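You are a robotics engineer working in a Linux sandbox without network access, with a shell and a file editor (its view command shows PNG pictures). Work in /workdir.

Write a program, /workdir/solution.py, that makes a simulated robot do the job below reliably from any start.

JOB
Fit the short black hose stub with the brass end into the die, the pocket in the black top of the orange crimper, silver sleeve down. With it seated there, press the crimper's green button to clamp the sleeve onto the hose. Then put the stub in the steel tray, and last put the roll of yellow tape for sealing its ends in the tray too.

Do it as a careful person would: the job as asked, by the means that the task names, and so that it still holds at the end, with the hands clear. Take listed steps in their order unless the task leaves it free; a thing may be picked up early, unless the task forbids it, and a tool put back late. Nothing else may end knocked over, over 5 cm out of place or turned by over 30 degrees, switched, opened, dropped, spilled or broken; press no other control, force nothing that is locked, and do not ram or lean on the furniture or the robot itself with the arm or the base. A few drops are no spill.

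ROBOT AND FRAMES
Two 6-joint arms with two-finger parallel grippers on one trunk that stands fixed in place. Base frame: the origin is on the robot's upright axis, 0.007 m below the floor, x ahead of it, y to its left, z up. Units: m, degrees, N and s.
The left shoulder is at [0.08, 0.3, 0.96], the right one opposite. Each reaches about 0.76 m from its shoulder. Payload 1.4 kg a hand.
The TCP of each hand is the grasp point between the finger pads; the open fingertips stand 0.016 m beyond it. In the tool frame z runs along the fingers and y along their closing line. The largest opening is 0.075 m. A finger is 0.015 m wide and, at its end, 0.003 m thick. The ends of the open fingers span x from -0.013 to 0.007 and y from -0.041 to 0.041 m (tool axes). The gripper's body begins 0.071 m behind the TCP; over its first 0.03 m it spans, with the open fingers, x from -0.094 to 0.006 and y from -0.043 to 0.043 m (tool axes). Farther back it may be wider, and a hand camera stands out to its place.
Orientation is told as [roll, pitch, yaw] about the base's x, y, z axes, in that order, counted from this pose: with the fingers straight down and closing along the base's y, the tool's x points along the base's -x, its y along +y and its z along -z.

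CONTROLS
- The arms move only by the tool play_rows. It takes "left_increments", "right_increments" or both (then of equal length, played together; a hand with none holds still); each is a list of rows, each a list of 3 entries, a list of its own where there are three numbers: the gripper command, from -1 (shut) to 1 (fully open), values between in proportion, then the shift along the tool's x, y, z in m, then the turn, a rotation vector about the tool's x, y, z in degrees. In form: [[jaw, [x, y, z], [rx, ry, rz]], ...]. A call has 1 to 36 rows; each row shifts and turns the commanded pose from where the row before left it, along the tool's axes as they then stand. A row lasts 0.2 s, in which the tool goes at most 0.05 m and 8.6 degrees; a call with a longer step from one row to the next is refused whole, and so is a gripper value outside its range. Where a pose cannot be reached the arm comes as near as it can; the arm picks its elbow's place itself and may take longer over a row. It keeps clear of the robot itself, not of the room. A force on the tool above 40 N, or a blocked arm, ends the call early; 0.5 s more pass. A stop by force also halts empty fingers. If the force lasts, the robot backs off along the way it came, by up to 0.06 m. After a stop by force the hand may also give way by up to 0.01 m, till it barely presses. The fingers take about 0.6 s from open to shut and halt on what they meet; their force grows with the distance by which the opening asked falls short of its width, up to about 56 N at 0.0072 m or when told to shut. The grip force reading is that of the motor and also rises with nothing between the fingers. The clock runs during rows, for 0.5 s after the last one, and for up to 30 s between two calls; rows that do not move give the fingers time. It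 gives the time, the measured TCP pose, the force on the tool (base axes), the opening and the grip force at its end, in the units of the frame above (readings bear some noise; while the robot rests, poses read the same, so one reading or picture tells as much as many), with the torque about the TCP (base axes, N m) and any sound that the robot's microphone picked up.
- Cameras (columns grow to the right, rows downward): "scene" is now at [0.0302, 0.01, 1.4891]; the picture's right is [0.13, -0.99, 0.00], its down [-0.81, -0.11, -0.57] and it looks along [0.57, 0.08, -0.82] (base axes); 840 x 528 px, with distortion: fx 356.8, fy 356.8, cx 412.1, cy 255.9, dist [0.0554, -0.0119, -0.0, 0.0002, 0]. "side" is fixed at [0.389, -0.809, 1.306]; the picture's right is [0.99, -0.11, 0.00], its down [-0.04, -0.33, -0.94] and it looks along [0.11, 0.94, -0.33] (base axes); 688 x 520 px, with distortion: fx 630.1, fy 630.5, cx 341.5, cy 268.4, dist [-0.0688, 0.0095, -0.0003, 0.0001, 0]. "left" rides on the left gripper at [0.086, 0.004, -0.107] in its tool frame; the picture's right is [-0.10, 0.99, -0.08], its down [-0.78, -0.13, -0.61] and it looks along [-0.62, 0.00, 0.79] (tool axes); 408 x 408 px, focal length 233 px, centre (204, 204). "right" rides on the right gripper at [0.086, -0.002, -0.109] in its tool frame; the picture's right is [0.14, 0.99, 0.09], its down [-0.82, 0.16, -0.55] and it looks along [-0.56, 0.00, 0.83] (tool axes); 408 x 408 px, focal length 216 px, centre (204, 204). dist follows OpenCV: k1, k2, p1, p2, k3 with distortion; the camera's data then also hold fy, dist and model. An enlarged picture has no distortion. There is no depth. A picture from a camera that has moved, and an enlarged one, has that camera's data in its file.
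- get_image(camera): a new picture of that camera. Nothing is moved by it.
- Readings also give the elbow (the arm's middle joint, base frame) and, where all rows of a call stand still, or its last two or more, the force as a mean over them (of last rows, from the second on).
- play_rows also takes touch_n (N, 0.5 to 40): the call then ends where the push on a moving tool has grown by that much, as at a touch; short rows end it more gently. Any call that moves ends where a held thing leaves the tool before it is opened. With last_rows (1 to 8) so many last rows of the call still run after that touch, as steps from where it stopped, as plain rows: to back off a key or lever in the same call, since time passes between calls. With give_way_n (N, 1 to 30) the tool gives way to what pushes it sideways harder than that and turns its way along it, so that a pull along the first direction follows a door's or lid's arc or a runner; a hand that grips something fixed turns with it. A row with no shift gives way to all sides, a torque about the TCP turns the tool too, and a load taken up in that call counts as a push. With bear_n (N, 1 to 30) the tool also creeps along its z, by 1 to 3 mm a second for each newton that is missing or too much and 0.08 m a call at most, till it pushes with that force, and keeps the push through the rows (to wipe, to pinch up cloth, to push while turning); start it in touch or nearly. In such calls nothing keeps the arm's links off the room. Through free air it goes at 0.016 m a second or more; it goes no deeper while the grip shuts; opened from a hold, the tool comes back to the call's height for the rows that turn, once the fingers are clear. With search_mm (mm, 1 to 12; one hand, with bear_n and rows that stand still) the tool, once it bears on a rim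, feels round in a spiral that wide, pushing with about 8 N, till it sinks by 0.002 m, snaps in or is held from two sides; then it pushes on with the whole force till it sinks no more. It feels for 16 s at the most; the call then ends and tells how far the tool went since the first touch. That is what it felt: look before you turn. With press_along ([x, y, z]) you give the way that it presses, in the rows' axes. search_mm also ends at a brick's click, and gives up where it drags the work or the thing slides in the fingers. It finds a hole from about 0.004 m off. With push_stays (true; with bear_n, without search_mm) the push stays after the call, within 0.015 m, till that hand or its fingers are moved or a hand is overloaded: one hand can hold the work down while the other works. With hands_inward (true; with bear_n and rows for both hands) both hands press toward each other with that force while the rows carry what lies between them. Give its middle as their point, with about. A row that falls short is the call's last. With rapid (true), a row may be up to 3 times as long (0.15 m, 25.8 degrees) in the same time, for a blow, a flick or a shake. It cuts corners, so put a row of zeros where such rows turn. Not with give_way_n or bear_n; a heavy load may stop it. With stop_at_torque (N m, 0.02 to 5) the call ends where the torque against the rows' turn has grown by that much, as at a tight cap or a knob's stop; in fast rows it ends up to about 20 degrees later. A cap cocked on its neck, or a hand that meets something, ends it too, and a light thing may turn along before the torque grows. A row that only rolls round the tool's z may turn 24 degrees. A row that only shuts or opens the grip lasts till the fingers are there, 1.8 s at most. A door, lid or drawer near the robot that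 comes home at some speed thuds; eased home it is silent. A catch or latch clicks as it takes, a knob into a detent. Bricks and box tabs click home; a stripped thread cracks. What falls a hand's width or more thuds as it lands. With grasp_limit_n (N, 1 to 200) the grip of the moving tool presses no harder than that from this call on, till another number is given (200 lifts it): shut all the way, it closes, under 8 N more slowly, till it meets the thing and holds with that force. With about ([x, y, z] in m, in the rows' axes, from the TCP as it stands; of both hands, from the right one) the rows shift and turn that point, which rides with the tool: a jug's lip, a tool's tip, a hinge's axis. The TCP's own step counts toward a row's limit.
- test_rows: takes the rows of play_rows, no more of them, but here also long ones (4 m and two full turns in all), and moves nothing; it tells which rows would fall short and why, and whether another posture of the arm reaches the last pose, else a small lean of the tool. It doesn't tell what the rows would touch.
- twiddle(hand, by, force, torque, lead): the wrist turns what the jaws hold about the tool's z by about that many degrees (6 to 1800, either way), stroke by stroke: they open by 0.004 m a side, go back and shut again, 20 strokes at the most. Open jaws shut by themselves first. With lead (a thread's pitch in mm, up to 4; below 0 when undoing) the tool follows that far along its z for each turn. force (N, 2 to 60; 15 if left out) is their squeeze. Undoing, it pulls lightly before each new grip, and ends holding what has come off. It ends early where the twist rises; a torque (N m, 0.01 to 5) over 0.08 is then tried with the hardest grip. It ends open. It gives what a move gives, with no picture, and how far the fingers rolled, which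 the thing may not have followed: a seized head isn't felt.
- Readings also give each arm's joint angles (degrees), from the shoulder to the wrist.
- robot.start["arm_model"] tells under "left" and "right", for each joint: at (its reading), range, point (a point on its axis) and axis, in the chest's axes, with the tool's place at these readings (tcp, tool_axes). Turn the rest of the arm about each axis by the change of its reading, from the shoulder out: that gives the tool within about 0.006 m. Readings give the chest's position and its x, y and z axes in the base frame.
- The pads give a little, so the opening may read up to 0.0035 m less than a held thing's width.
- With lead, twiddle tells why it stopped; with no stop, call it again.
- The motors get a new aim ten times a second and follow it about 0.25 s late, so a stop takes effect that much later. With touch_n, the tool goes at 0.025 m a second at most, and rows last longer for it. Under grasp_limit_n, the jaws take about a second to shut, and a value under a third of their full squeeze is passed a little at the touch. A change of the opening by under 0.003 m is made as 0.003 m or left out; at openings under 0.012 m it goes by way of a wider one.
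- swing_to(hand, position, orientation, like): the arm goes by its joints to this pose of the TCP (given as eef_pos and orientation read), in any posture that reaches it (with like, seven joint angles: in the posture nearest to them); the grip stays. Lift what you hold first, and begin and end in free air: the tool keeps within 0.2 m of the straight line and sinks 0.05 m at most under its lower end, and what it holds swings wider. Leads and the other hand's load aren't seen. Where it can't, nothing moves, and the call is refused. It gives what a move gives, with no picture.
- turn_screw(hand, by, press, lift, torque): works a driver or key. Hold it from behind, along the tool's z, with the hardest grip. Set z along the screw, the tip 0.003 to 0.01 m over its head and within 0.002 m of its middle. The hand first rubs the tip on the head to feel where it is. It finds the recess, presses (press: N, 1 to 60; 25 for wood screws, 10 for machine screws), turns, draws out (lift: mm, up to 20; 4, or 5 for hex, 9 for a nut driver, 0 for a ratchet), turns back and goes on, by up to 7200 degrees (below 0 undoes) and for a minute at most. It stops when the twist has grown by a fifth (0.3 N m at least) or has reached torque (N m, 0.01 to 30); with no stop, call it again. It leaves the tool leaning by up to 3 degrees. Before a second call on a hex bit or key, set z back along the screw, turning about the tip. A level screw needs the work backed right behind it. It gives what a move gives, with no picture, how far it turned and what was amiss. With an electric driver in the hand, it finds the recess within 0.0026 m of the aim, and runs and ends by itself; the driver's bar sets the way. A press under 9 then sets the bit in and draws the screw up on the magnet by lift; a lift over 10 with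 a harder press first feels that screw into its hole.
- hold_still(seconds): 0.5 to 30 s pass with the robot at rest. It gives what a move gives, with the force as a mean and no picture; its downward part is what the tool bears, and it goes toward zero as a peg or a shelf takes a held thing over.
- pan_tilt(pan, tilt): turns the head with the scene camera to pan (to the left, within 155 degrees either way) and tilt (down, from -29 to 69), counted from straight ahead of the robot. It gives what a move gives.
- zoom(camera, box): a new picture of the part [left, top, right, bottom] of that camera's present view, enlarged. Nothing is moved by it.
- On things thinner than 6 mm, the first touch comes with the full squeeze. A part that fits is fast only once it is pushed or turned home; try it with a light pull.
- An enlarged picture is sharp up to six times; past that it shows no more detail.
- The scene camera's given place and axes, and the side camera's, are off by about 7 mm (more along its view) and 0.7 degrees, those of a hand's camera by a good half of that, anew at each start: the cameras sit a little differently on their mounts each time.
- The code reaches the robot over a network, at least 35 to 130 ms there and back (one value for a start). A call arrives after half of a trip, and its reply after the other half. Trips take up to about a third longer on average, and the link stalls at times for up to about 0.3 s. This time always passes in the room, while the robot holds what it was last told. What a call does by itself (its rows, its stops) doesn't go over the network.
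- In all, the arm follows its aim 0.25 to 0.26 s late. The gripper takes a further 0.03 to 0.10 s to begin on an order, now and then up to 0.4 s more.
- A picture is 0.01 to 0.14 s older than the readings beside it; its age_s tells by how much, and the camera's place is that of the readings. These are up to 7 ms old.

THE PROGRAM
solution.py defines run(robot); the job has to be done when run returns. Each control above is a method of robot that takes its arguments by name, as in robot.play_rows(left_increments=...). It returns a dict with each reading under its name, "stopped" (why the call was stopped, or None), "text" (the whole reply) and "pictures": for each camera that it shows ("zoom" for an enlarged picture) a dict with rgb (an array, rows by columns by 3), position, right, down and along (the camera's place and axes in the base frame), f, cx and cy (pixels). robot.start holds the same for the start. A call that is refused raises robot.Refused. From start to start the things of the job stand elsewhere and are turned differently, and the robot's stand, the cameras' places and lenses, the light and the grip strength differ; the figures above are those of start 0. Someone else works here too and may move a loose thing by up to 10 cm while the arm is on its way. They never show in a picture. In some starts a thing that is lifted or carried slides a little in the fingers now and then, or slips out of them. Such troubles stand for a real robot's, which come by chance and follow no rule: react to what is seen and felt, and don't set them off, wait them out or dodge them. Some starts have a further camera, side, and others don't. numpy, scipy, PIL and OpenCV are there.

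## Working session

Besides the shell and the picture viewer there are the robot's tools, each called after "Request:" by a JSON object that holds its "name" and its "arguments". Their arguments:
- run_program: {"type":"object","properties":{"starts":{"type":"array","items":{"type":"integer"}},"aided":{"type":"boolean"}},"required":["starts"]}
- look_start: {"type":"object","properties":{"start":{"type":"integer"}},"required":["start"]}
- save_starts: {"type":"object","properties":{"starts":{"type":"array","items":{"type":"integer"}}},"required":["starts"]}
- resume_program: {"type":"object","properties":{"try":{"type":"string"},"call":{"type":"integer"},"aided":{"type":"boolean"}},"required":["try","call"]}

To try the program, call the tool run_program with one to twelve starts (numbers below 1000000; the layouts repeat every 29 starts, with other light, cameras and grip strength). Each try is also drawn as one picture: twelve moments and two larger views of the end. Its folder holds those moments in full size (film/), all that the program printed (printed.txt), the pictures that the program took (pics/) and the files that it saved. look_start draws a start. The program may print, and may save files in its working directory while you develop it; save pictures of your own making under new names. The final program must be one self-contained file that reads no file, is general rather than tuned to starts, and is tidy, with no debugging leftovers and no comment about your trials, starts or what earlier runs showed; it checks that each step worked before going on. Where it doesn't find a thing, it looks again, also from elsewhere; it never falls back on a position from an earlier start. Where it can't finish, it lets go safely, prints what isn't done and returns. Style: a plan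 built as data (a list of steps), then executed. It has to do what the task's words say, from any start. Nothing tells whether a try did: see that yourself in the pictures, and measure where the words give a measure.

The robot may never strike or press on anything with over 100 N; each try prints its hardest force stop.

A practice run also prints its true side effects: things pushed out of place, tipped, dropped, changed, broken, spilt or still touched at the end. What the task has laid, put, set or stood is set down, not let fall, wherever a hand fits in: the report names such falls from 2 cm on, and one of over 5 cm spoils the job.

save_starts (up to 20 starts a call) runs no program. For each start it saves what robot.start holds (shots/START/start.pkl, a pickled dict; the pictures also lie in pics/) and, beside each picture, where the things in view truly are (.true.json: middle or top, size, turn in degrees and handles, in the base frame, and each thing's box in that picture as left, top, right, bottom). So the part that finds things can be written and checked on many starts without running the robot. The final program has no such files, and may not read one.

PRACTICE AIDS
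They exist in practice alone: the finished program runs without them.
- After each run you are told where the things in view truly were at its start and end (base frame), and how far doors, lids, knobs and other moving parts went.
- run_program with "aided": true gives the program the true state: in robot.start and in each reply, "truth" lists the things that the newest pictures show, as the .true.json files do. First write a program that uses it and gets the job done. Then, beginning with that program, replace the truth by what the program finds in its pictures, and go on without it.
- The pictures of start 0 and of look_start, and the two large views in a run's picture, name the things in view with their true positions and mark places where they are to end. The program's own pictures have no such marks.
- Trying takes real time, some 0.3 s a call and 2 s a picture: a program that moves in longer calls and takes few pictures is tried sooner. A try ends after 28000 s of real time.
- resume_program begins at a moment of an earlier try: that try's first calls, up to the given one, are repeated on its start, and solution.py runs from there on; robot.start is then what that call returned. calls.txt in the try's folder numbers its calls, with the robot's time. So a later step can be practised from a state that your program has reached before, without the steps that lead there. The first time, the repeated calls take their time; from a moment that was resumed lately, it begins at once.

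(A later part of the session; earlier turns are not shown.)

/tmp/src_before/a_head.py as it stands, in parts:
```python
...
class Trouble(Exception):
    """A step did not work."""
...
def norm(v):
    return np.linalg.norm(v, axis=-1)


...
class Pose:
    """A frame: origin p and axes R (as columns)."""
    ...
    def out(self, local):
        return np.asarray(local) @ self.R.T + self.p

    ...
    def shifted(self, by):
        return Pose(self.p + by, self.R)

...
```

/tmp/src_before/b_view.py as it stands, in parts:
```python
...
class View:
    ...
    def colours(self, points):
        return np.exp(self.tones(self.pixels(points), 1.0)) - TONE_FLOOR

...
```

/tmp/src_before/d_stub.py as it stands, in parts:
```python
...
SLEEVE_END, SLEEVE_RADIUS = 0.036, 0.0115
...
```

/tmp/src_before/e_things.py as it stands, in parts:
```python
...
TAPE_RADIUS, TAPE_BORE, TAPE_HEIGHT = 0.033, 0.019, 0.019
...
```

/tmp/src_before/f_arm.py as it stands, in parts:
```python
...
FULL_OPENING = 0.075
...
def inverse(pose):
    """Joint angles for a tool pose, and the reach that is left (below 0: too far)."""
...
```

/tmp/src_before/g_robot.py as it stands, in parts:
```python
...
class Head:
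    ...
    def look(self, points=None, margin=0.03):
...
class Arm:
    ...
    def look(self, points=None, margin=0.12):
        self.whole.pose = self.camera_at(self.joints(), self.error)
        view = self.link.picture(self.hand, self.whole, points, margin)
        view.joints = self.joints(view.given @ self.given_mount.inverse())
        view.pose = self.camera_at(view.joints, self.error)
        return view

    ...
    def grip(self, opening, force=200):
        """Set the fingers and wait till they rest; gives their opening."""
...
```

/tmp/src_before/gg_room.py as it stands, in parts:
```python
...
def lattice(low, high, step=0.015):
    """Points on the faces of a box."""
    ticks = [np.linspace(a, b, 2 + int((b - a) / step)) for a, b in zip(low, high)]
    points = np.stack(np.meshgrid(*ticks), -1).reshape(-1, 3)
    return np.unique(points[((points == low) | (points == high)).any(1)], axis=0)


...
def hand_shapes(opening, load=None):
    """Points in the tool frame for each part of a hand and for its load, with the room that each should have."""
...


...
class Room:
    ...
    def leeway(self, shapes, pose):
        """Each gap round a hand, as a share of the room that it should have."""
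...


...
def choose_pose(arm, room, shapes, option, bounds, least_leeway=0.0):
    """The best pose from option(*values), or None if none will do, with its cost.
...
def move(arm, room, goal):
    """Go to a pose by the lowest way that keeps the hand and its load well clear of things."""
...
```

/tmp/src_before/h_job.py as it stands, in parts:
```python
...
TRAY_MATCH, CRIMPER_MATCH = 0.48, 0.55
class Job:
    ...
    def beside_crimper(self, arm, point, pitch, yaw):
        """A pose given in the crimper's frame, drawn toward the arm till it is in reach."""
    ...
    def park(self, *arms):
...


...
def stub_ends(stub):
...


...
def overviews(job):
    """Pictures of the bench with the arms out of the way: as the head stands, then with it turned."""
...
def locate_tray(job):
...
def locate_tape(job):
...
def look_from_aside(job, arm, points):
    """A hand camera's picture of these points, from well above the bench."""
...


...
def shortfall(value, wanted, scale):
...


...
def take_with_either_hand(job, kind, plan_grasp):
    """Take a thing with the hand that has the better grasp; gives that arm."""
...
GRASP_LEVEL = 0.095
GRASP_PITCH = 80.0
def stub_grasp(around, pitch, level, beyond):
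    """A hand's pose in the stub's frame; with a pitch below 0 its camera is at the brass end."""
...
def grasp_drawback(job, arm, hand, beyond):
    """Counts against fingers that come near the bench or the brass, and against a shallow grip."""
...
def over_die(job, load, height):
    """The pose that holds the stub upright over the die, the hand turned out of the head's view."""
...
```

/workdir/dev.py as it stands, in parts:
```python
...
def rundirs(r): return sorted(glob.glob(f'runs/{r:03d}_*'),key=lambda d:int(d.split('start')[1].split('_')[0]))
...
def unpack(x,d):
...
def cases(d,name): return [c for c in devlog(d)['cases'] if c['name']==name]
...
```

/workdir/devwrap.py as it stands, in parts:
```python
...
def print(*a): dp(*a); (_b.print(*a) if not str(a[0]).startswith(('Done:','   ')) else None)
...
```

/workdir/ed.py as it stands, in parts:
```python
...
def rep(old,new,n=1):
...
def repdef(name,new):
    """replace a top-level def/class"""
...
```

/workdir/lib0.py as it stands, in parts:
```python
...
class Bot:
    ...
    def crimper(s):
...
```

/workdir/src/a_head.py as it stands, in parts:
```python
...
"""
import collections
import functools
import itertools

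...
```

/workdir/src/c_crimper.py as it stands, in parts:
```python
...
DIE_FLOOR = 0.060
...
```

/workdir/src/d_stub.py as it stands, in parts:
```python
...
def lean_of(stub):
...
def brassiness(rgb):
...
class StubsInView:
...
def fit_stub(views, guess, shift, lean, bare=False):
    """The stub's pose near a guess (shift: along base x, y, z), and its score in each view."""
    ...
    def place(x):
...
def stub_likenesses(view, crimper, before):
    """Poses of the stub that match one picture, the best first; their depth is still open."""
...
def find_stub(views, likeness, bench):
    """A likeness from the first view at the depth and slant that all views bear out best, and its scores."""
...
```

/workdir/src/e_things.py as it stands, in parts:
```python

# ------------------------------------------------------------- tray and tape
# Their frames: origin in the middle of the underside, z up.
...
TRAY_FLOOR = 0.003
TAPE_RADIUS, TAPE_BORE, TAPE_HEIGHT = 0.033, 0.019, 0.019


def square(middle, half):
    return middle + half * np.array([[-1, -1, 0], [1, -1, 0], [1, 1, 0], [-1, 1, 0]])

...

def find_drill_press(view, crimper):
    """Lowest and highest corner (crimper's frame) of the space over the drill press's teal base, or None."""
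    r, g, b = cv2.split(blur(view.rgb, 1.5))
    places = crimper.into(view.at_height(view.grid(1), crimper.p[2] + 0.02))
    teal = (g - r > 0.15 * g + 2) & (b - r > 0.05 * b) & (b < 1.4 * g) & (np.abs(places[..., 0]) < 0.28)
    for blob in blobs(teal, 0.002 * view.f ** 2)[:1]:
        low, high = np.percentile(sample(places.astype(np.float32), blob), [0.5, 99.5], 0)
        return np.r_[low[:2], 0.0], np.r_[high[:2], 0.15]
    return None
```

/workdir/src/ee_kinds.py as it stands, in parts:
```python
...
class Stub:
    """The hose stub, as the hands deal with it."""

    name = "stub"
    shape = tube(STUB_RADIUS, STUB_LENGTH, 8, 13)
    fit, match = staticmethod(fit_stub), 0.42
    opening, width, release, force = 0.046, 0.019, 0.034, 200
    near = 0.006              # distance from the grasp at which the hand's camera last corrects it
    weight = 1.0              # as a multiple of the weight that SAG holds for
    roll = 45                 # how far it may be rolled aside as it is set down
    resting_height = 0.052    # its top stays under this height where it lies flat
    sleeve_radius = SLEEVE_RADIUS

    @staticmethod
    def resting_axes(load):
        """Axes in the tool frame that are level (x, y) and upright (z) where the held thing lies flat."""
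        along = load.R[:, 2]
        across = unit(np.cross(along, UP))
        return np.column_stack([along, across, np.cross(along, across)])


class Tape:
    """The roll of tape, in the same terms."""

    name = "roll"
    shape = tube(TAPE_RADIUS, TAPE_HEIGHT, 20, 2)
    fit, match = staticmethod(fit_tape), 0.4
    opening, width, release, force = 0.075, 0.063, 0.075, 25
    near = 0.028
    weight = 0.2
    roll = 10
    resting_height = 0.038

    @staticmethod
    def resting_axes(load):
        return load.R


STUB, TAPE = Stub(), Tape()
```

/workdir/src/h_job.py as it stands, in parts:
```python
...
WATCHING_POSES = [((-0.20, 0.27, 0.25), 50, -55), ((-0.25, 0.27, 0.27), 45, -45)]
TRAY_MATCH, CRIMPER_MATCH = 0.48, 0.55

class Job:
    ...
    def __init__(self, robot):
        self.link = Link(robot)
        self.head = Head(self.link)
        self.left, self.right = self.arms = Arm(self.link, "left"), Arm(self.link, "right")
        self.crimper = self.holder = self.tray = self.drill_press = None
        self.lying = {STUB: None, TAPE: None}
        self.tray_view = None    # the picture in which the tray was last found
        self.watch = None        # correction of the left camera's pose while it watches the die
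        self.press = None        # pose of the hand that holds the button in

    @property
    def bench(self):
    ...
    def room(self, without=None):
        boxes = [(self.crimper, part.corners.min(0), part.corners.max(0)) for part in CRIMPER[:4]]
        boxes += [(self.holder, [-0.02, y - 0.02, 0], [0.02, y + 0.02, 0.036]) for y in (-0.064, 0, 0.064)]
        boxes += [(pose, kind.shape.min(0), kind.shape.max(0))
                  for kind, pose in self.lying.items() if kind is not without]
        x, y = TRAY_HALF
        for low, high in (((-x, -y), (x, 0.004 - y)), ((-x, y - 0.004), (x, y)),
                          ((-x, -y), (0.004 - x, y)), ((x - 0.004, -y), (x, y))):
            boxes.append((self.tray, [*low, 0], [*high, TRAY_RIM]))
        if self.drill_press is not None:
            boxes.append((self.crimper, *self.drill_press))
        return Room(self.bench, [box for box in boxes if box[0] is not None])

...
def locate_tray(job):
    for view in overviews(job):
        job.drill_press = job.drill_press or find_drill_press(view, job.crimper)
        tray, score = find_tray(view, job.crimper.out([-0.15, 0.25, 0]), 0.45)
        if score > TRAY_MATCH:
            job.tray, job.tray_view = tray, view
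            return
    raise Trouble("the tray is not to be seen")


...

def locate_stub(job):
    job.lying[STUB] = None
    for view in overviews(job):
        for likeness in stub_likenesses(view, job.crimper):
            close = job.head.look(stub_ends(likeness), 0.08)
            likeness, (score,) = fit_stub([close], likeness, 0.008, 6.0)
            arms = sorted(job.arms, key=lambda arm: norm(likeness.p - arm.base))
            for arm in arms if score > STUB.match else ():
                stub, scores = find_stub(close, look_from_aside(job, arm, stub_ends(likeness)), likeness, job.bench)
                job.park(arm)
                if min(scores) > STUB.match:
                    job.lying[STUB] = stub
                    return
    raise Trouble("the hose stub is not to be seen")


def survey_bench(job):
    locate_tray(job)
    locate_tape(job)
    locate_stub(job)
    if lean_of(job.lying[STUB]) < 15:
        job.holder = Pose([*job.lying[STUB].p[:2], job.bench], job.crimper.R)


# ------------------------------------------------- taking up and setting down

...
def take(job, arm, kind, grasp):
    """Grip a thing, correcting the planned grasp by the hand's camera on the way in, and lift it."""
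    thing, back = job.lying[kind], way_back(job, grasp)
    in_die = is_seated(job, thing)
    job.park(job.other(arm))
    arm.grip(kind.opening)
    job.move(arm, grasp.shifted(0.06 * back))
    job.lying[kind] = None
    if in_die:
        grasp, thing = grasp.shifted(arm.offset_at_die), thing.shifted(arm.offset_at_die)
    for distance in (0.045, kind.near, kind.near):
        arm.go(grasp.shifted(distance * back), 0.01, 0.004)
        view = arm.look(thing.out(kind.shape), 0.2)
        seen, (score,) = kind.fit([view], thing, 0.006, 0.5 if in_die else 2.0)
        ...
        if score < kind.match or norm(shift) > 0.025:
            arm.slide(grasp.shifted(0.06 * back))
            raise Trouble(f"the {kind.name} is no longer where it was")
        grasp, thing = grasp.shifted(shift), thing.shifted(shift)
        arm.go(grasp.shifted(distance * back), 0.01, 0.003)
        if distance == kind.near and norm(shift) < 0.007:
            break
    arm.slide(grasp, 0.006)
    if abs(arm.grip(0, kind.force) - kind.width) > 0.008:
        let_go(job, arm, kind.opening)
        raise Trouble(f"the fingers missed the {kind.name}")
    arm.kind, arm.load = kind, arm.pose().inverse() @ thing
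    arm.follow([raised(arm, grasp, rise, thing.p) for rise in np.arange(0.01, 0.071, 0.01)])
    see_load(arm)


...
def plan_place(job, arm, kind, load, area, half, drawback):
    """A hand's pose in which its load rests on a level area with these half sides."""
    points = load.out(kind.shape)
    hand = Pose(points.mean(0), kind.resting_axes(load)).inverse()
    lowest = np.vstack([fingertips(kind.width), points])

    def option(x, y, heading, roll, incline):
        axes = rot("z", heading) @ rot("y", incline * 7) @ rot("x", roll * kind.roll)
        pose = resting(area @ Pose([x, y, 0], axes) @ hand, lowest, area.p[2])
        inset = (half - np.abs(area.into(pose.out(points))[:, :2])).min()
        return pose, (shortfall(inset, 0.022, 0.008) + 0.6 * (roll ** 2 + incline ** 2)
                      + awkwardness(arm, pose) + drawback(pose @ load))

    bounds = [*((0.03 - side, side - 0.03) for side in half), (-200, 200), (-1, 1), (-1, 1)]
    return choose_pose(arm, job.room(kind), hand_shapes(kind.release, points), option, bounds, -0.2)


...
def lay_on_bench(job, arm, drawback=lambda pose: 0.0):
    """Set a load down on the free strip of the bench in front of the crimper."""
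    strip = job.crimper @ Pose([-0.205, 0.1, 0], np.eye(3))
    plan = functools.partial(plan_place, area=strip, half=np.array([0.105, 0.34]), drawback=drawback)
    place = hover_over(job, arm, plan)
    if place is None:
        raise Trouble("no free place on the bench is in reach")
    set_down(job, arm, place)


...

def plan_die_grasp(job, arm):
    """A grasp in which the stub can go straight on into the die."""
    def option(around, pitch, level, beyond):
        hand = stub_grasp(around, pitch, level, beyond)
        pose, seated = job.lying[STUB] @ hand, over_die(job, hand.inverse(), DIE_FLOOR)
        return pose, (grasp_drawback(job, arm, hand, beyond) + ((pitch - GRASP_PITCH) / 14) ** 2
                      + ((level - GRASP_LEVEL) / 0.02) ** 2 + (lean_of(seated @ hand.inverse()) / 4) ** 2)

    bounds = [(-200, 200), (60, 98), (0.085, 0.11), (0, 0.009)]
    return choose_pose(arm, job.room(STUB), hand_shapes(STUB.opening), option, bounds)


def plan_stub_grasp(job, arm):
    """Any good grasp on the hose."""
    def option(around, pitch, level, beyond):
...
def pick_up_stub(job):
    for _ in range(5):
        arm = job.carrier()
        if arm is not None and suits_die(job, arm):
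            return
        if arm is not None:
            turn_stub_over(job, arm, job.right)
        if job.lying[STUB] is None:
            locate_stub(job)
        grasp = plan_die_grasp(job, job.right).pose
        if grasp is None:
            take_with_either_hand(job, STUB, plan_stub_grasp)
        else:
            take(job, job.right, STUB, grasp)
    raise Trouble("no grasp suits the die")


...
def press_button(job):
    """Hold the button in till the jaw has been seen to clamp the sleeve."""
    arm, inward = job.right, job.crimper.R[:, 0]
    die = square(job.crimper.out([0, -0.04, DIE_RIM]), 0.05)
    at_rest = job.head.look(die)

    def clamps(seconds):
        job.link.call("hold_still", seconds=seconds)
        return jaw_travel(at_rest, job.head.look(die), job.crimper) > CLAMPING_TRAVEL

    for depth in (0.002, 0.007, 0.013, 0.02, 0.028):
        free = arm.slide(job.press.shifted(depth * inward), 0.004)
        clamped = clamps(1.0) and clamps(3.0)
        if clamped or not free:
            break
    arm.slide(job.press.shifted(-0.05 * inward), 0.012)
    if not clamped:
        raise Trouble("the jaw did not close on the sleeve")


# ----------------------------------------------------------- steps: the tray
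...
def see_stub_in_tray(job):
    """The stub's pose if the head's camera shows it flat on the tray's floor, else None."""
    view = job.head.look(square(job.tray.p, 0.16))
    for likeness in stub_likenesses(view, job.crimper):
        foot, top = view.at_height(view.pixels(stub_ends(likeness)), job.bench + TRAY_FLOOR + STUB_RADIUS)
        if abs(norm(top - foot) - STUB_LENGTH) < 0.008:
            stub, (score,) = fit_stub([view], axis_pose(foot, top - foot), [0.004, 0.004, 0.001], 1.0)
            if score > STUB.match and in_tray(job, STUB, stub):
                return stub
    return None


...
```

```bash
cd /workdir && cat mk.sh devwrap.py e9.py; cat ed.py; cat s9.py; cat summ.py; cat sh.sh
```

```text
#!/bin/sh
cd /workdir; cat src/*.py $1 devwrap.py > solution.py && python3 -m py_compile solution.py && wc -l solution.py


# ======================= development wrapper (not part of the final program)
import pickle, time as _time, traceback as _tb
np.set_printoptions(precision=1, suppress=True, linewidth=200)
import builtins as _b
_out=open('dev.txt','w')
def dp(*a): _b.print(*a,file=_out,flush=True)
def print(*a): dp(*a); (_b.print(*a) if not str(a[0]).startswith(('Done:','   ')) else None)
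class D:
    log=[]; n=0; depth=0; truth={}; job=None; cases=[]; robot=None
def _strip(r): return {k:v for k,v in r.items() if k!='pictures'}
_call=Link.call
def _logcall(self,control,**a):
    try: r=_call(self,control,**a)
    except Trouble as e: print('REFUSED',e); raise
    D.n+=1
    for p in (r.get('pictures') or {}).values(): p['number']=D.n
    for t in r.get('truth') or []: D.truth[t['name']]=t
    D.log.append((D.n,control,a,_strip(r)))
    tx=r.get('text','')
    if r.get('stopped') or 'out of reach' in tx: print(f'   !! call {D.n} {control}:',r.get('stopped'),tx.split('time_s')[0][:300].replace('\n',' '))
    for line in tx.split('\n'):
        if 'sound' in line.lower() or 'heard' in line.lower(): print(f'   ~~ call {D.n}',line[:200])
    return r
Link.call=_logcall
_vinit=View.__init__
def _vi(self,p): _vinit(self,p); self.number=p.get('number',0)
View.__init__=_vi
_jinit=Job.__init__
def _ji(self,robot):
    _jinit(self,robot); D.job=self
    for t in robot.start.get('truth') or []: D.truth[t['name']]=t
    D.first=dict(D.truth)
Job.__init__=_ji
def _tc():
    T=D.first if 'crimp button' in D.first else D.truth
    if 'crimp button' not in T: return None
    if 'crimp button' not in D.first: D.first=dict(D.truth)
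    b=T['crimp button'];y=bearing(b['axis'])
    if 'crimper jaw' in T: y=(y+bearing(np.array(T['crimper jaw']['centre'])-b['centre'])-bearing([.0995,.0653]))/2
    R=rot('z',y);P=Pose(np.array(b['centre'])+R@[.0995,.0997,-.036],R)
    d=D.truth.get('crimper die')
    if d and 'top' in d: P.p[:2]=d['top'][:2]
    return P
def W(name):
    c=_tc()
    if c is None or name not in D.truth or D.job.crimper is None: return np.full(3,np.nan)
    return D.job.crimper.out(c.into(D.truth[name].get('centre',D.truth[name].get('top',[np.nan]*3))))
def _pack(x):
    if isinstance(x,View): return ('view',x.number,x.pose.p,x.pose.R)
    if isinstance(x,Pose): return ('pose',x.p,x.R)
    if isinstance(x,(list,tuple)): return [_pack(y) for y in x]
    return x
def _wrap(name,report):
    if name not in globals(): return
    f=globals()[name]
    def g(*a,**k):
        if D.depth: return f(*a,**k)
        before=_pack(a);t=_time.process_time();D.depth=1
        try: r=f(*a,**k)
        finally: D.depth=0
        t=_time.process_time()-t
        D.cases.append(dict(name=name,args=before,kw=k,result=_pack(r),n=D.n,crimper=_pack(D.job.crimper),truth={n:(W(n),dict(D.truth[n])) for n in D.truth}))
        print(f'   [{D.n}] {name} {t:.1f}s',report(r,*a));return r
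    globals()[name]=g
NSTUB,NTRAY,NTAPE='hydraulic hose stub','parts tray','electrical tape roll'
def _rs(r,*a):
    if r is None: return None
    s=r[0] if isinstance(r,tuple) else r
    if s is None: return r
    return f"score {np.round(r[1],2).tolist() if isinstance(r,tuple) else ''} foot {D.job.crimper.into(s.p)*1e3} lean {lean_of(s):.1f} (true {D.truth.get(NSTUB,{}).get('tilt')}) err {(along_stub(s,.075)-W(NSTUB))*1e3}"
def _rt(name):
    def f(r,*a):
        if r is None or r[0] is None: return r
        p=r[0].p if isinstance(r[0],Pose) else r[0]
        return f"score {np.round(r[1],2)} at {p*1e3} err {(p-W(name))*1e3}"+(f" yaw {bearing(r[0].R[:,0]):.0f}/{D.truth.get(name,{}).get('yaw')}" if isinstance(r[0],Pose) else '')
    return f
_wrap('fit_mount',lambda r,v,o:f'{r[1]:.2f} {(r[0].p-v.pose.p)*1e3}')
_wrap('align_to_crimper',lambda r,*a:f'{r:.2f}')
_wrap('fit_stub',_rs);_wrap('find_stub',_rs);_wrap('stub_likenesses',lambda r,*a:len(r));_wrap('jaw_travel',lambda r,*a:f"{r*1e3:.1f} true {D.truth.get('crimper jaw',{}).get('now')} tip {(D.job.crimper.into(D.job.right.pose().out(SHUT_TIP))-BUTTON_FACE)*1e3} F {D.job.link.state['right_force']}");_wrap('find_drill_press',lambda r,*a:r and (r[0]*1e3,r[1]*1e3))
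for _n in('find_tray','fit_tray'): _wrap(_n,_rt(NTRAY))
for _n in('find_tape','fit_tape'): _wrap(_n,_rt(NTAPE))
STUB.fit=fit_stub;TAPE.fit=fit_tape
_sl=see_load
def see_load(arm):
    r=_sl(arm);print(f'   [{D.n}] slid {r*1e3:.1f} mid',arm.load.out(arm.kind.shape).mean(0)*1e3,'axis',arm.load.R[:,2]*100,'open',arm.opening());return r
def _rp(r,arm,room,shapes,*a):
    if r is None: return None
    z=r.R[:,2]
    return f"{arm.hand} pitch {np.degrees(np.arccos(-z[2])):.0f} q {arm.solve(r)[0]} reach {arm.spare_reach(r)*1e3:.0f} leeway {np.sort(room.leeway(shapes,r))[:3]}"
_cp=choose_pose
def choose_pose(*a):
    t=_time.process_time();r=_cp(*a);print(f'   [{D.n}] choose_pose {_time.process_time()-t:.1f}s',_rp(r.pose,*a),'cost %.1f'%r.cost);return r
_lg=let_go
def let_go(job,arm,*a):
    n=NTAPE if arm.kind is TAPE else NSTUB;print("     offset",arm.offset_at_die*1e3,"q2 %.0f"%arm.joints()[2])
    print(f'   [{D.n}] let_go lag',(arm.pose().p-arm.aimed().p)*1e3,'F',D.job.link.state[arm.hand+'_force'],'true height',(W(n)[2]-D.job.bench)*1e3,'tilt',D.truth.get(n,{}).get('tilt'));p=W(n);_lg(job,arm,*a);print('     moved',(W(n)-p)*1e3)
_gr=Arm.grip
def _grip(self,o,*a):
    lag=(self.pose().p-self.aimed().p)*1e3;r=_gr(self,o,*a)
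    if o==0: print(f'   [{D.n}] grip {r} lag',lag)
    return r
Arm.grip=_grip
_run=run
def run(robot):
    D.robot=robot
    try: _run(robot)
    finally:
        pickle.dump(dict(log=D.log,cases=D.cases,start=_strip(robot.start)),open('dev.pkl','wb'))
        print('calls',D.n,'time',D.job.link.state['time_s'])

def snap(*a): return 0
def true_stub(job):
    job.head.look()
    c=W(NSTUB);t=np.radians(D.truth[NSTUB]['tilt'])
    if c[2]<job.bench-.05: raise SystemError('fell off')
    v=job.head.look(square(c,.09),0.05)
    h=np.radians(np.arange(0,360,2.));ax=np.c_[np.sin(t)*np.cos(h),np.sin(t)*np.sin(h),np.cos(t)+0*h]
    D.depth=1
    sc=stub_score(v,c-ax*.075,ax,.005);R=[]
    for _ in range(3):
        b=sc.argmax();R.append(fit_stub([v],axis_pose(c-ax[b]*.075,ax[b]),[.003,.003,.001],2.));sc[ax@ax[b]>np.cos(t*.3)]=0
    D.depth=0
    return max(R,key=lambda r:r[1][0])[0],v
def area(job): return job.head.look(job.crimper.out([[x,y,0] for x in(-.32,.12) for y in(-.3,.5)]),0.0)
def run(robot):
    _wrap('snap',lambda *a:'')
    job=Job(robot);rng=np.random.default_rng(int(abs(robot.start['left_eef_pos'][0])*1e4))
    for f in(check_hand_cameras,find_crimper,calibrate_arms,survey_bench): f(job)
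    snap('before',[job.head.look(),area(job)])
    STUB.match=.3
    arm=job.right;H=job.crimper.into(job.holder.p)
    for stage in 'AAEAEAEABCBE':
        for k in range(3):
            try: pick_up_stub(job);break
            except Trouble as e:
                print('   Could not',e)
                if job.carrier(): job.carrier().load=None;job.right.grip(.05);job.left.grip(.05)
                job.park(*job.arms);job.lying[STUB]=true_stub(job)[0]
        else: return
        print('   STAGE',stage)
        foot={'A':H+[0,0,.065],'E':np.r_[rng.uniform(-.2,-.14),rng.uniform(-.1,.25),.07],'B':H*rng.uniform(.3,.8)+[0,0,.13],'C':np.r_[0,0,.12]}[stage]+np.r_[rng.normal(0,.009,2),0]
        foot=job.crimper.out(foot);axes=tool_axes(75,arm.facing(foot))
        axes=turn_between(axes@arm.load.R[:,2],unit([rng.uniform(0,.15),rng.normal(0,.1),1]))@axes
        job.move(arm,Pose(foot-axes@arm.load.p,axes))
        arm.load=None;arm.grip(.04);arm.slide(arm.aimed().shifted(UP*.03));job.park(*job.arms)
        s,v=true_stub(job);V=[job.head.look(),area(job),v]
        for a in job.arms: V.append(look_from_aside(job,a,stub_ends(s)));job.park(a)
        snap('drop',V,s);job.lying[STUB]=s
        print('   LIES',job.crimper.into(stub_ends(s)).ravel()*1e3)
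import glob
def rep(old,new,n=1):
    hits=[f for f in sorted(glob.glob('/workdir/src/*.py')) if old in open(f).read()]
    assert len(hits)==1,(len(hits),old)
    s=open(hits[0]).read();assert n==0 or s.count(old)==n,(s.count(old),old)
    open(hits[0],'w').write(s.replace(old,new))
def repdef(name,new):
    """replace a top-level def/class"""
    import re
    for f in sorted(glob.glob('/workdir/src/*.py')):
        s=open(f).read();m=re.search(r'^(def|class) '+name+r'\b.*?(?=^\n\n\S|\Z)',s,re.S|re.M)
        if m:
            new=new.strip('\n')
            s=s[:m.start()]+new+'\n'+s[m.end():] if new else s[:m.start()]+s[m.end():].lstrip('\n')
            open(f,'w').write(s.rstrip('\n')+'\n');return
    raise KeyError(name)
import sys,re,glob,numpy as np
def nums(s): return [float(x) for x in re.findall(r'-?\d+\.?\d*|nan',s)]
for d in sorted(glob.glob(f'runs/{int(sys.argv[1]):03d}_*'),key=lambda d:int(d.split('start')[1].split('_')[0])):
    if sys.argv[2:] and d.split('start')[1] not in sys.argv[2:]: continue
    o=[]
    for l in open(d+'/dev.txt'):
        l=l.strip();x=nums(l)
        if l.startswith('STAGE'): o.append('\n  '+l[6:])
        elif l.startswith('LIES'): o.append('(%.0f,%.0f,%.0f)-(%.0f,%.0f,%.0f)'%tuple(x))
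        elif l.startswith('FOUND'): o.append(l)
        elif l.startswith('Could'): o.append('<'+l.split(':')[-1].replace('Could not ','')[:45]+'>')
        elif l.startswith('!!'): o.append('!%d'%x[0]+('left' if 'left the' in l else l.split(':',1)[1][:90]))
        elif 'choose_pose' in l: o.append('-' if 'None' in l else '%s%.0f°c%.1f,l%.1f'%(l.split()[3][0],x[2],x[-1],nums(l.split('leeway')[1])[0]))
        elif ' grip ' in l: o.append('G%.1f@%d'%(x[1]*1e3,x[0])+('(lag%.0f)'%np.linalg.norm(x[2:5]) if np.linalg.norm(x[2:5])>4 else ''));first=True
        elif ' slid ' in l and (first or x[1]>8):
            a=np.array(x[5:8])/100;m=np.array(x[2:5]);t=-m@a;first=False
            o.append('L%.0f/%.0f/%.0f°%s'%(75+t,(m+a*t)[2],np.degrees(np.arcsin(a[2])),'R' if a[0]>0 else '')+('(s%.0f)'%x[1] if x[1]>8 else ''))
        elif 'let_go' in l: y=nums(l.split('true height')[1]);o.append('let@%d h%.0f'%(x[0],y[0]))
        elif l.startswith('moved'): o.append('m%.0f,%.0f'%(np.hypot(*x[:2]),x[2]))
    print(d.split('start')[1]+':',' '.join(o))
import sys,re,glob,numpy as np
def nums(s): return [float(x) for x in re.findall(r'-?\d+\.?\d*|nan',s)]
for r in sys.argv[1:]:
  for d in sorted(glob.glob(f'runs/{int(r):03d}_*'),key=lambda d:int(d.split('start')[1].split('_')[0])):
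    o=[];lastload=None
    for l in open(d+'/dev.txt'):
        l=l.strip()
        if l.startswith(('Could','Not','!!','REF')): o.append('\n      '+l[:150]+'\n     ')
        elif l.startswith('~~') and 'click' not in l: o.append(l)
        elif l.startswith('Done: seat') or l.startswith('Done: see that the stub is in') or l.startswith('Done: see that the stub stayed'): o.append('|')
        elif ' grip ' in l and 'grip 0.0 ' not in l: x=nums(l);o.append('G%.1f'%(x[1]*1e3)+('(lag%.0f)'%np.linalg.norm(x[2:5]) if np.linalg.norm(x[2:5])>4 else ''));lastload=None
        elif ' slid ' in l:
            x=nums(l)
            if x[-1]<.04:
                a=np.array(x[5:8])/100;t=-x[2]/a[0];ld='L%.0f/%.0f/%.0f°'%(75+t,x[4]+a[2]*t,np.degrees(np.arcsin(a[2])))
            else: ld='L%.0f/%.0f'%(x[2],x[4])
            if lastload is None or x[1]>5: o.append(ld+('(s%.0f)'%x[1] if x[1]>5 else ''))
            lastload=ld
        elif 'choose_pose' in l and 'None' not in l:
            c=nums(l.split('cost')[1])[0];le=nums(l.split('leeway')[1])[0]
            if c>1.5 or le<.45: o.append('%s:c%.1f,l%.1f'%(l.split()[3][0],c,le))
        elif l.startswith('offset'):
            x=nums(l)
            if not any(k.startswith('off') for k in o): o.append('off%.0f,%.0f,%.0f q%.0f'%(*x[:3],x[4]))
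        elif 'let_go' in l:
            x=nums(l.split('true height')[1]);o.append('let h%.0f t%s'%(x[0],x[1] if len(x)>1 else ''))
        elif l.startswith('moved'): x=nums(l);o.append('m%.0f,%.0f'%(np.hypot(*x[:2]),x[2]))
        elif 'jaw_travel' in l: o.append('J%.0f'%nums(l.split('s ',1)[1])[0])
        elif 'align_to' in l and nums(l)[-1]<.75: o.append('align%.2f'%nums(l)[-1])
        elif 'fit_mount' in l and nums(l)[2]<.5: o.append('mount%.2f'%nums(l)[2])
        elif 'find_tray' in l and nums(l.split('score')[1])[0]<.55: o.append('tray%.2f'%nums(l.split('score')[1])[0])
        elif 'fit_stub' in l or 'find_stub' in l:
            s=nums(l.split('score')[1].split(']')[0])
            if len(s)==2 and np.mean(s)<.45: o.append('st%.2f'%np.mean(s))
    print(d.split('start')[1]+':',' '.join(o))
#!/bin/sh
# compact view of a dev log: sh.sh DIR [from-pattern]
sed -n "/${2:-find the tray}/,\$p" $1/dev.txt | cut -c1-165 | awk '!s[$1 $2 $4]++ || /^Done|^Could|choose/' | grep -v 'find_tray\|find_tape\|likenesses' | awk '/fit_(stub|tape)/{k=$1; if(k==p)next; p=k} {print}' | sed 's/  */ /g'
```

View /workdir/start0/pics/000_scene.png

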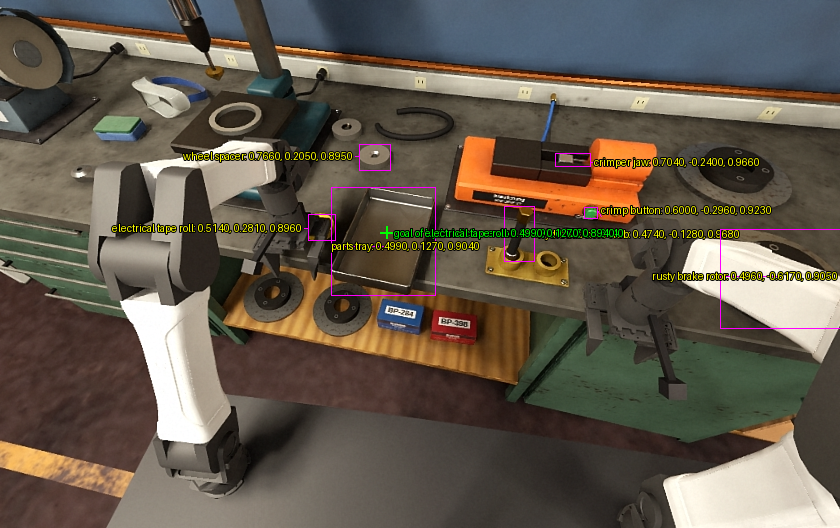

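```bash
cd /workdir && cat dev.py; cat t11.py; cat fake.py; ls shots | tr '\n' ' '
```

```text
import glob,pickle,json,sys,time
for _f in sorted(glob.glob('/workdir/src/*.py')): exec(compile(open(_f).read(),_f,'exec'))
from mont import mont
np.set_printoptions(precision=4,suppress=True,linewidth=170)
def load(f):
    p={k:(np.array(v) if isinstance(v,list) else v) for k,v in json.load(open(f+'.json')).items()};p['rgb']=cv2.imread(f+'.png')[...,::-1].copy();return p
def truth(s):
    T={}
    for f in glob.glob(f'shots/{s%29}/pics/*.true.json'):
        for x in json.load(open(f))['things']: T[x['name']]=x
    return T
def true_crimper(s):
    T=truth(s);b=T['crimp button'];y=bearing(b['axis'])
    if 'crimper jaw' in T: y=(y+bearing(np.array(T['crimper jaw']['centre'])-b['centre'])-bearing([.0995,.0653]))/2
    R=rot('z',y);return Pose(np.array(b['centre'])+R@[.0995,.0997,-.036],R)
def logs(r): return pickle.load(open(sorted(glob.glob(f'runs/{r:03d}_*/log.pkl'))[-1],'rb'))
def bgr(v): return np.ascontiguousarray(v.rgb[...,::-1].astype(np.uint8))
def dots(im,px,c=(0,255,0),r=1):
    for p in np.reshape(px,(-1,2)):
        if np.all(np.abs(p)<5000): cv2.circle(im,(int(round(p[0]*8)),int(round(p[1]*8))),int(r*8),c,-1,cv2.LINE_AA,3)
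    return im
def readpose(st,h): return Pose(st[h+'_eef_pos'],Rotation.from_euler('xyz',st[h+'_orientation'],degrees=True).as_matrix()@FINGERS_DOWN)
def alllogs(r):
    for f in sorted(glob.glob(f'runs/{r:03d}_*/log.pkl')): yield int(f.split('start')[1].split('/')[0].split('_')[0]),pickle.load(open(f,'rb'))

def rundirs(r): return sorted(glob.glob(f'runs/{r:03d}_*'),key=lambda d:int(d.split('start')[1].split('_')[0]))
import functools
@functools.lru_cache(64)
def devlog(d): return pickle.load(open(d+'/dev.pkl','rb'))
def unpack(x,d):
    if isinstance(x,(tuple,list)) and len(x) and isinstance(x[0],str):
        if x[0]=='view' and isinstance(x,tuple):
            v=View(load(picfile(d,x[1])[:-4]));v.pose=Pose(x[2],x[3]);v.number=x[1];return v
        if x[0]=='pose' and isinstance(x,tuple): return Pose(x[1],x[2])
    if isinstance(x,list): return [unpack(y,d) for y in x]
    return x
def cases(d,name): return [c for c in devlog(d)['cases'] if c['name']==name]
def snaps(runs,tag):
    for r in runs:
        for d in rundirs(r):
            for c in cases(d,'snap'):
                if c['args'][0]==tag: yield d,unpack(c['args'][1],d),unpack(c['crimper'],d),c['truth']
NSTUB,NTRAY,NTAPE='hydraulic hose stub','parts tray','electrical tape roll'

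def picfile(d,n):
    N=[e[0] for e in devlog(d)['log'] if e[1] in('zoom','get_image')]
    F=sorted((f for f in glob.glob(d+'/pics/*.png') if '/000_' not in f),key=lambda f:int(f.split('/')[-1].split('_')[0]))
    return F[N.index(n)]
def draw_stub(im,v,s,c=(0,255,0)):
    side=unit(np.cross(s.R[:,2],v.pose.p-s.p))
    L=[(0,SLEEVE_RADIUS),(SLEEVE_END,SLEEVE_RADIUS),(SLEEVE_END,HOSE_RADIUS),(BRASS_START,HOSE_RADIUS),(BRASS_START,BRASS_RADIUS),(STUB_LENGTH,BRASS_RADIUS)]
    P=[along_stub(s,l)+side*r for l,r in L]+[along_stub(s,l)-side*r for l,r in L[::-1]]
    cv2.polylines(im,[(np.clip(v.pixels(np.array(P)),-3000,3000)*8).astype(np.int32)],True,c,1,cv2.LINE_AA,3);dots(im,v.pixels(along_stub(s,.14)),(0,0,255),2);return im
def sq(im):
    return im if im.shape[1]<500 else cv2.resize(im[:,156:684],(408,408),interpolation=cv2.INTER_AREA)
def showcases(d,name,ns=None,draw=True):
    A=[]
    for c in cases(d,name):
        if ns and c['n'] not in ns: continue
        a=unpack(c['args'],d);r=unpack(c['result'],d)
        for v in (a[0] if isinstance(a[0],list) else [x for x in a if isinstance(x,View)]):
            im=bgr(v)
            if draw and 'stub' in name: draw_stub(im,v,r[0])
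            if draw and 'tape' in name and r[0]: dots(im,v.pixels(r[0].out(TAPE.shape)))
            if draw and 'tray' in name: cv2.polylines(im,[v.pixels(r[0].out(square(UP*TRAY_RIM,np.r_[TRAY_HALF,0]))).astype(np.int32)],True,(0,255,0),1)
            im=sq(im);cv2.putText(im,str(c['n']),(360,14),0,.45,(0,255,255));A.append(im)
    return A
def last(): return sorted(glob.glob('runs/*'))[-1]
def trace(d,h,a,b):
    for n,c,args,r in devlog(d)['log']:
        if a<=n<=b:
            rows=args.get(h+'_increments')
            s=np.sum([x[1] for x in rows],0)*1e3 if rows else None
            if h+'_eef_pos' in r: print(n,c[:5],len(rows) if rows else '',None if s is None else np.round(readpose(r,h).R@s,1),'pos',np.round(np.array(r[h+'_eef_pos'])*1e3,1),'q',r[h+'_joint angles'],'F',r[h+'_force'],r[h+'_gripper_width'])
def cmds(d,h):
    L=devlog(d);st=L['start'];base=flat(st['arm_model'][h]['point'][0])+st['chest position']
    C=readpose(st,h)
    for n,c,args,r in L['log']:
        rows=args.get(h+'_increments')
        if rows:
            Q=[]
            for _,s,t in rows: C=Pose(C.out(s),C.R@turn(t));Q.append(inverse(C.shifted(-base))[0])
            if r['stopped'] or 'out of reach' in r['text']: C=readpose(r,h)
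            yield n,np.array(Q),inverse(readpose(r,h).shifted(-base))[0],r
class Plot:
    def __init__(s,xl,yl,title='',size=(520,420),gx=None,gy=None):
        s.xl,s.yl,s.size=xl,yl,size;s.im=np.full((size[1],size[0],3),255,np.uint8)
        for x in (gx if gx is not None else np.linspace(*xl,6)):
            a=s.px(x,yl[0]);cv2.line(s.im,a,s.px(x,yl[1]),(220,)*3);cv2.putText(s.im,'%.3g'%x,(a[0]+2,a[1]-4),0,.4,(0,0,0))
        for y in (gy if gy is not None else np.linspace(*yl,7)):
            a=s.px(xl[0],y);cv2.line(s.im,a,s.px(xl[1],y),(220,)*3);cv2.putText(s.im,'%.3g'%y,(a[0]+2,a[1]-4),0,.4,(0,0,0))
        cv2.putText(s.im,str(title),(200,16),0,.5,(0,0,0))
    def px(s,x,y): return int((x-s.xl[0])/(s.xl[1]-s.xl[0])*(s.size[0]-1)),int((s.yl[1]-y)/(s.yl[1]-s.yl[0])*(s.size[1]-1))
    def dots(s,X,Y,c,r=2):
        for x,y in zip(X,Y): cv2.circle(s.im,s.px(x,y),r,c,-1)
def moves(d,name,tol=.0015):
    p=None
    for n,c,a,r in devlog(d)['log']:
        for t in r.get('truth') or []:
            if t['name']==name:
                q=np.array(t['centre'])
                if p is not None and norm(q-p)>tol: print(d,n,c,[k[:5] for k in a if 'incr' in k],(q-p)*1e3);p=q
                if p is None:p=q
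exec(open('drops.py').read())
from multiprocessing import Pool
cv2.setNumThreads(1)
W=list(drops())
d='runs/021_start10';C={c['n']:c for c in cases(d,'find_stub')};L=cases(d,'stub_likenesses')
a=unpack(C[74]['args'],d);b=unpack(C[77]['args'],d);c=C[74]['truth'][NSTUB][0];cr=unpack(C[74]['crimper'],d)
W.append(('10',[unpack(L[0]['args'][0],d)],[unpack(L[1]['args'][0],d),0,a[0],b[1],a[1]],axis_pose(c-cr.R[:,0]*.075,cr.R[:,0]),cr))
def f(i):
    name,B,V,s,cr=W[i];o=name
    for l in stub_likenesses(V[0],cr,B[0])[:1]:
        l,(sc,)=fit_stub([V[2]],l,.008,8.,True);o+=' %.2f'%sc
        for v in V[3:]:
            r,sc=find_stub([V[2],v],l,cr.p[2]);o+=' [%.2f %.2f e%.0f a%.0f]'%(*sc,norm(along_stub(r,.075)-along_stub(s,.075))*1e3,np.degrees(np.arccos(r.R[:,2]@s.R[:,2])))
    return o
print('\n'.join(Pool(2).map(f,range(len(W)))))
exec(open('dev.py').read())
np.set_printoptions(precision=2,suppress=True,linewidth=170)
class FR:
    def __init__(s,st): s.start=st
def fake(s):
    job=Job(FR(pickle.load(open(f'shots/{s}/start.pkl','rb'))));T=truth(s)
    for r in(8,10):
        for d in glob.glob(f'runs/{r:03d}_start{s}'):
            for e in devlog(d)['log'][:30]:
                for t in e[3].get('truth') or []: T.setdefault(t['name'],t)
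    job.crimper=true_crimper(s);b=job.bench
    job.tray=Pose([*T[NTRAY]['centre'][:2],b],rot('z',T[NTRAY]['yaw']));job.lying[TAPE]=Pose([*T[NTAPE]['centre'][:2],b],np.eye(3))
    job.holder=Pose([*T[NSTUB]['centre'][:2],b],job.crimper.R);job.drill_press=(np.array([-.19,.585,0]),np.array([.2,.82,.15]));job.T=T
    return job
def hold(arm,pitch=80,level=.103,beyond=0.):
    ax=tool_axes(pitch,0);arm.load=Pose(UP*level-beyond*ax[:,2],ax).inverse();arm.kind=STUB;arm.link.state[arm.hand+'_gripper_width']=.017
0 1 10 11 12 13 14 15 16 17 18 2 29 3 31 39 4 40 42 5 6 60 68 7 8 89 9 
```

```bash
cd /workdir && cat > t13.py <<'E'
exec(open('dev.py').read())
A=[]
for d in rundirs(21)[:8]:
    c=cases(d,'stub_likenesses')[0];v,cr=unpack(c['args'],d)[:2]
    s=unpack(cases(d,'find_stub')[0]['result'],d)[0]
    H=Pose([*s.p[:2],cr.p[2]],cr.R)
    x,y=np.meshgrid(np.arange(.08,-.08,-.001),np.arange(.12,-.12,-.001),indexing='ij')
    rgb=v.colours(H.out(np.stack([x,y,0*x+.004],-1)))
    A.append(np.ascontiguousarray(np.clip(rgb[...,::-1],0,255).astype(np.uint8)))
    b=brassiness(rgb)
    print(d,[round(float(b[(abs(x)<.03)&(abs(y-k)<.03)].mean()),2) for k in(-.064,.064)])
cv2.imwrite('/tmp/h.png',np.vstack([np.hstack(A[:4]),np.hstack(A[4:])]))
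E
python3 t13.py
```

```text
runs/021_start0 [1.0, 0.18]
runs/021_start1 [0.27, 0.27]
runs/021_start3 [0.89, 0.25]
runs/021_start5 [0.45, 0.16]
runs/021_start7 [0.31, 0.14]
runs/021_start8 [0.99, 0.19]
runs/021_start9 [0.99, 0.35]
runs/021_start10 [1.0, 0.42]
```

View /tmp/h.png

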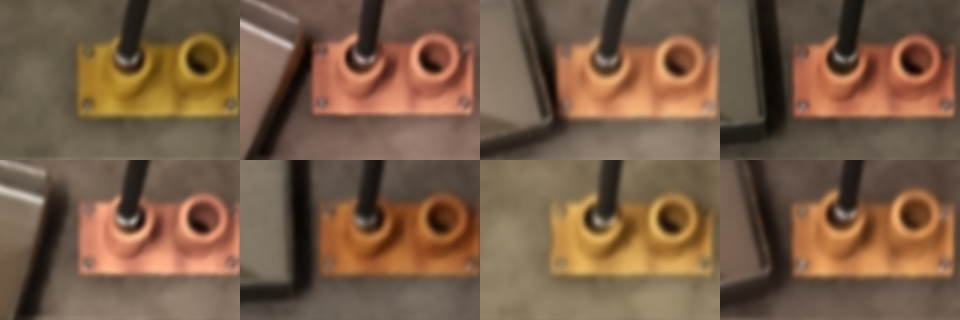

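```bash
cd /workdir && cp -r src /tmp/src_b2 && cat > p1.py <<'E'
from ed import *
rep('''import collections
import functools''','''import collections
import contextlib
import functools''')
rep('''TAPE_RADIUS, TAPE_BORE, TAPE_HEIGHT = 0.033, 0.019, 0.019
''','''TAPE_RADIUS, TAPE_BORE, TAPE_HEIGHT = 0.033, 0.019, 0.019
CUP_PLACES = (-0.032, 0.032)
HOLDER_BOXES = [([-0.035, -0.08, 0], [0.035, 0.08, 0.005]),
                *(([-0.02, y - 0.02, 0], [0.02, y + 0.02, 0.036]) for y in CUP_PLACES)]
''')
rep('''# ------------------------------------------------------------- tray and tape''','''# ----------------------------------------------------- tray, tape and holder''')
rep('''def find_drill_press(view, crimper):''','''def find_holder(view, crimper, stub):
    """The pose of the brazen holder in one of whose cups the stub stands."""
    places = [Pose([*stub.p[:2], crimper.p[2]], crimper.R).shifted(y * crimper.R[:, 1]) for y in CUP_PLACES]
    return max(places, key=lambda place: (view.colours(place.out(lattice(*HOLDER_BOXES[0]))) @ [1, 0, -1]).mean())


def find_drill_press(view, crimper):''')
rep('''        boxes += [(self.holder, [-0.02, y - 0.02, 0], [0.02, y + 0.02, 0.036]) for y in (-0.064, 0, 0.064)]
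''','''        boxes += [(self.holder, *corners) for corners in HOLDER_BOXES]
''')
rep('''        self.tray_view = None    # the picture in which the tray was last found
''','''        self.first_view = None   # the picture of the bench before anything was touched
        self.tray_view = None    # the picture in which the tray was last found
''')
rep('''        self.press = None        # pose of the hand that holds the button in
''','''        self.press = None        # pose of the hand that holds the button in
        STUB.sleeve_radius = SLEEVE_RADIUS
''')
rep('''            job.tray, job.tray_view = tray, view
''','''            job.tray, job.tray_view, job.first_view = tray, view, job.first_view or view
''')
repdef('locate_stub','''
def locate_stub(job):
    """Look for the stub with the head; it counts as found once a hand's camera agrees."""
    job.lying[STUB] = None
    for view in overviews(job):
        for likeness in stub_likenesses(view, job.crimper, job.first_view):
            views = [job.head.look(stub_ends(likeness), 0.08)]
            likeness, (score,) = fit_stub(views, likeness, 0.008, 8.0, bare=True)
            if score < STUB.match:
                continue
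            arms = sorted(job.arms, key=lambda arm: norm(likeness.p - arm.base))
            for arm, agreement in zip(arms, (STUB.match, 0.75 * STUB.match)):
                views.append(look_from_aside(job, arm, stub_ends(likeness)))
                job.park(arm)
                stub, (score, *asides) = find_stub(views, likeness, job.bench)
                if score > STUB.match and max(asides) > agreement:
                    job.lying[STUB] = stub
                    return
    raise Trouble("the hose stub is not to be seen")
''')
repdef('survey_bench','''
def survey_bench(job):
    locate_tray(job)
    with contextlib.suppress(Trouble):    # till its turn comes, the roll matters only as an obstacle
        locate_tape(job)
    locate_stub(job)
    if job.holder is None and lean_of(job.lying[STUB]) < 15:
        job.holder = find_holder(job.first_view, job.crimper, job.lying[STUB])
''')
rep('''        if job.lying[STUB] is None:
            locate_stub(job)
        grasp = plan_die_grasp''','''        if job.lying[STUB] is None:
            survey_bench(job)
        grasp = plan_die_grasp''')
rep('''        if job.lying[STUB] is None:
            locate_stub(job)
        take_with_either_hand(job, STUB, plan_tray_grasp)''','''        if job.lying[STUB] is None:
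            survey_bench(job)
        take_with_either_hand(job, STUB, plan_tray_grasp)''')
rep('''    for likeness in stub_likenesses(view, job.crimper):
        foot, top''','''    for likeness in stub_likenesses(view, job.crimper, job.first_view):
        foot, top''')
rep('''[0.004, 0.004, 0.001], 1.0)
            if score > STUB.match and in_tray''','''[0.004, 0.004, 0.001], 1.0, bare=True)
            if score > STUB.match and in_tray''')
rep('''        raise Trouble("the jaw did not close on the sleeve")
''','''        raise Trouble("the jaw did not close on the sleeve")
    STUB.sleeve_radius = CRIMPED_RADIUS
''')
repdef('plan_die_grasp','''
def plan_die_grasp(job, arm):
    """A grasp in which the stub can go straight on into the die."""
    room, shapes = job.room(STUB), hand_shapes(STUB.opening)

    def option(around, pitch, level, beyond):
        hand = stub_grasp(around, pitch, level, beyond)
        seated = over_die(job, hand.inverse(), DIE_FLOOR)
        at_die = (lean_of(seated @ hand.inverse()) / 4) ** 2 + shortfall(room.leeway(shapes, seated).min(), 0.7, 0.3)
        unusual = ((pitch - GRASP_PITCH) / 14) ** 2 + ((level - GRASP_LEVEL) / 0.02) ** 2
        return job.lying[STUB] @ hand, grasp_drawback(job, arm, hand, beyond) + at_die + unusual

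    return choose_pose(arm, room, shapes, option, [(-200, 200), (60, 98), (0.085, 0.11), (0, 0.009)])
''')
rep('''    opening, width, release, force = 0.046, 0.019, 0.034, 200
''','''    opening, width, force = 0.036, 0.019, 200
    gripped = (0.011, 0.0208)    # what the opening reads in a proper grip
''')
rep('''    opening, width, release, force = 0.075, 0.063, 0.075, 25
''','''    opening, width, force = FULL_OPENING, 0.063, 25
    gripped = (0.055, 0.071)
''')
rep('''    if abs(arm.grip(0, kind.force) - kind.width) > 0.008:
''','''    if not kind.gripped[0] < arm.grip(0, kind.force) < kind.gripped[1]:
''')
rep('kind.release','kind.opening',2)
rep('''    strip = job.crimper @ Pose([-0.205, 0.1, 0], np.eye(3))
    plan = functools.partial(plan_place, area=strip, half=np.array([0.105, 0.34]), drawback=drawback)''','''    strip = job.crimper @ Pose([-0.185, 0.1, 0], np.eye(3))
    plan = functools.partial(plan_place, area=strip, half=np.array([0.09, 0.34]), drawback=drawback)''')
rep('''            job.park(arm)
            only_hidden''','''            job.move(arm, job.beside_crimper(arm, *WAITING_POSES[arm.hand]))
            only_hidden''')
rep('''TRAY_MATCH, CRIMPER_MATCH''','''WAITING_POSES = {"right": ((-0.20, -0.14, 0.19), 60, -10), "left": ((-0.22, 0.50, 0.19), 60, 10)}
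TRAY_MATCH, CRIMPER_MATCH''')
E
python3 p1.py; grep -n "near = \|weight = \|roll = \|resting_height = " src/ee_kinds.py
```

```text
18:    near = 0.006              # distance from the grasp at which the hand's camera last corrects it
19:    weight = 1.0              # as a multiple of the weight that SAG holds for
20:    roll = 45                 # how far it may be rolled aside as it is set down
21:    resting_height = 0.052    # its top stays under this height where it lies flat
40:    near = 0.028
41:    weight = 0.2
42:    roll = 10
43:    resting_height = 0.038
```

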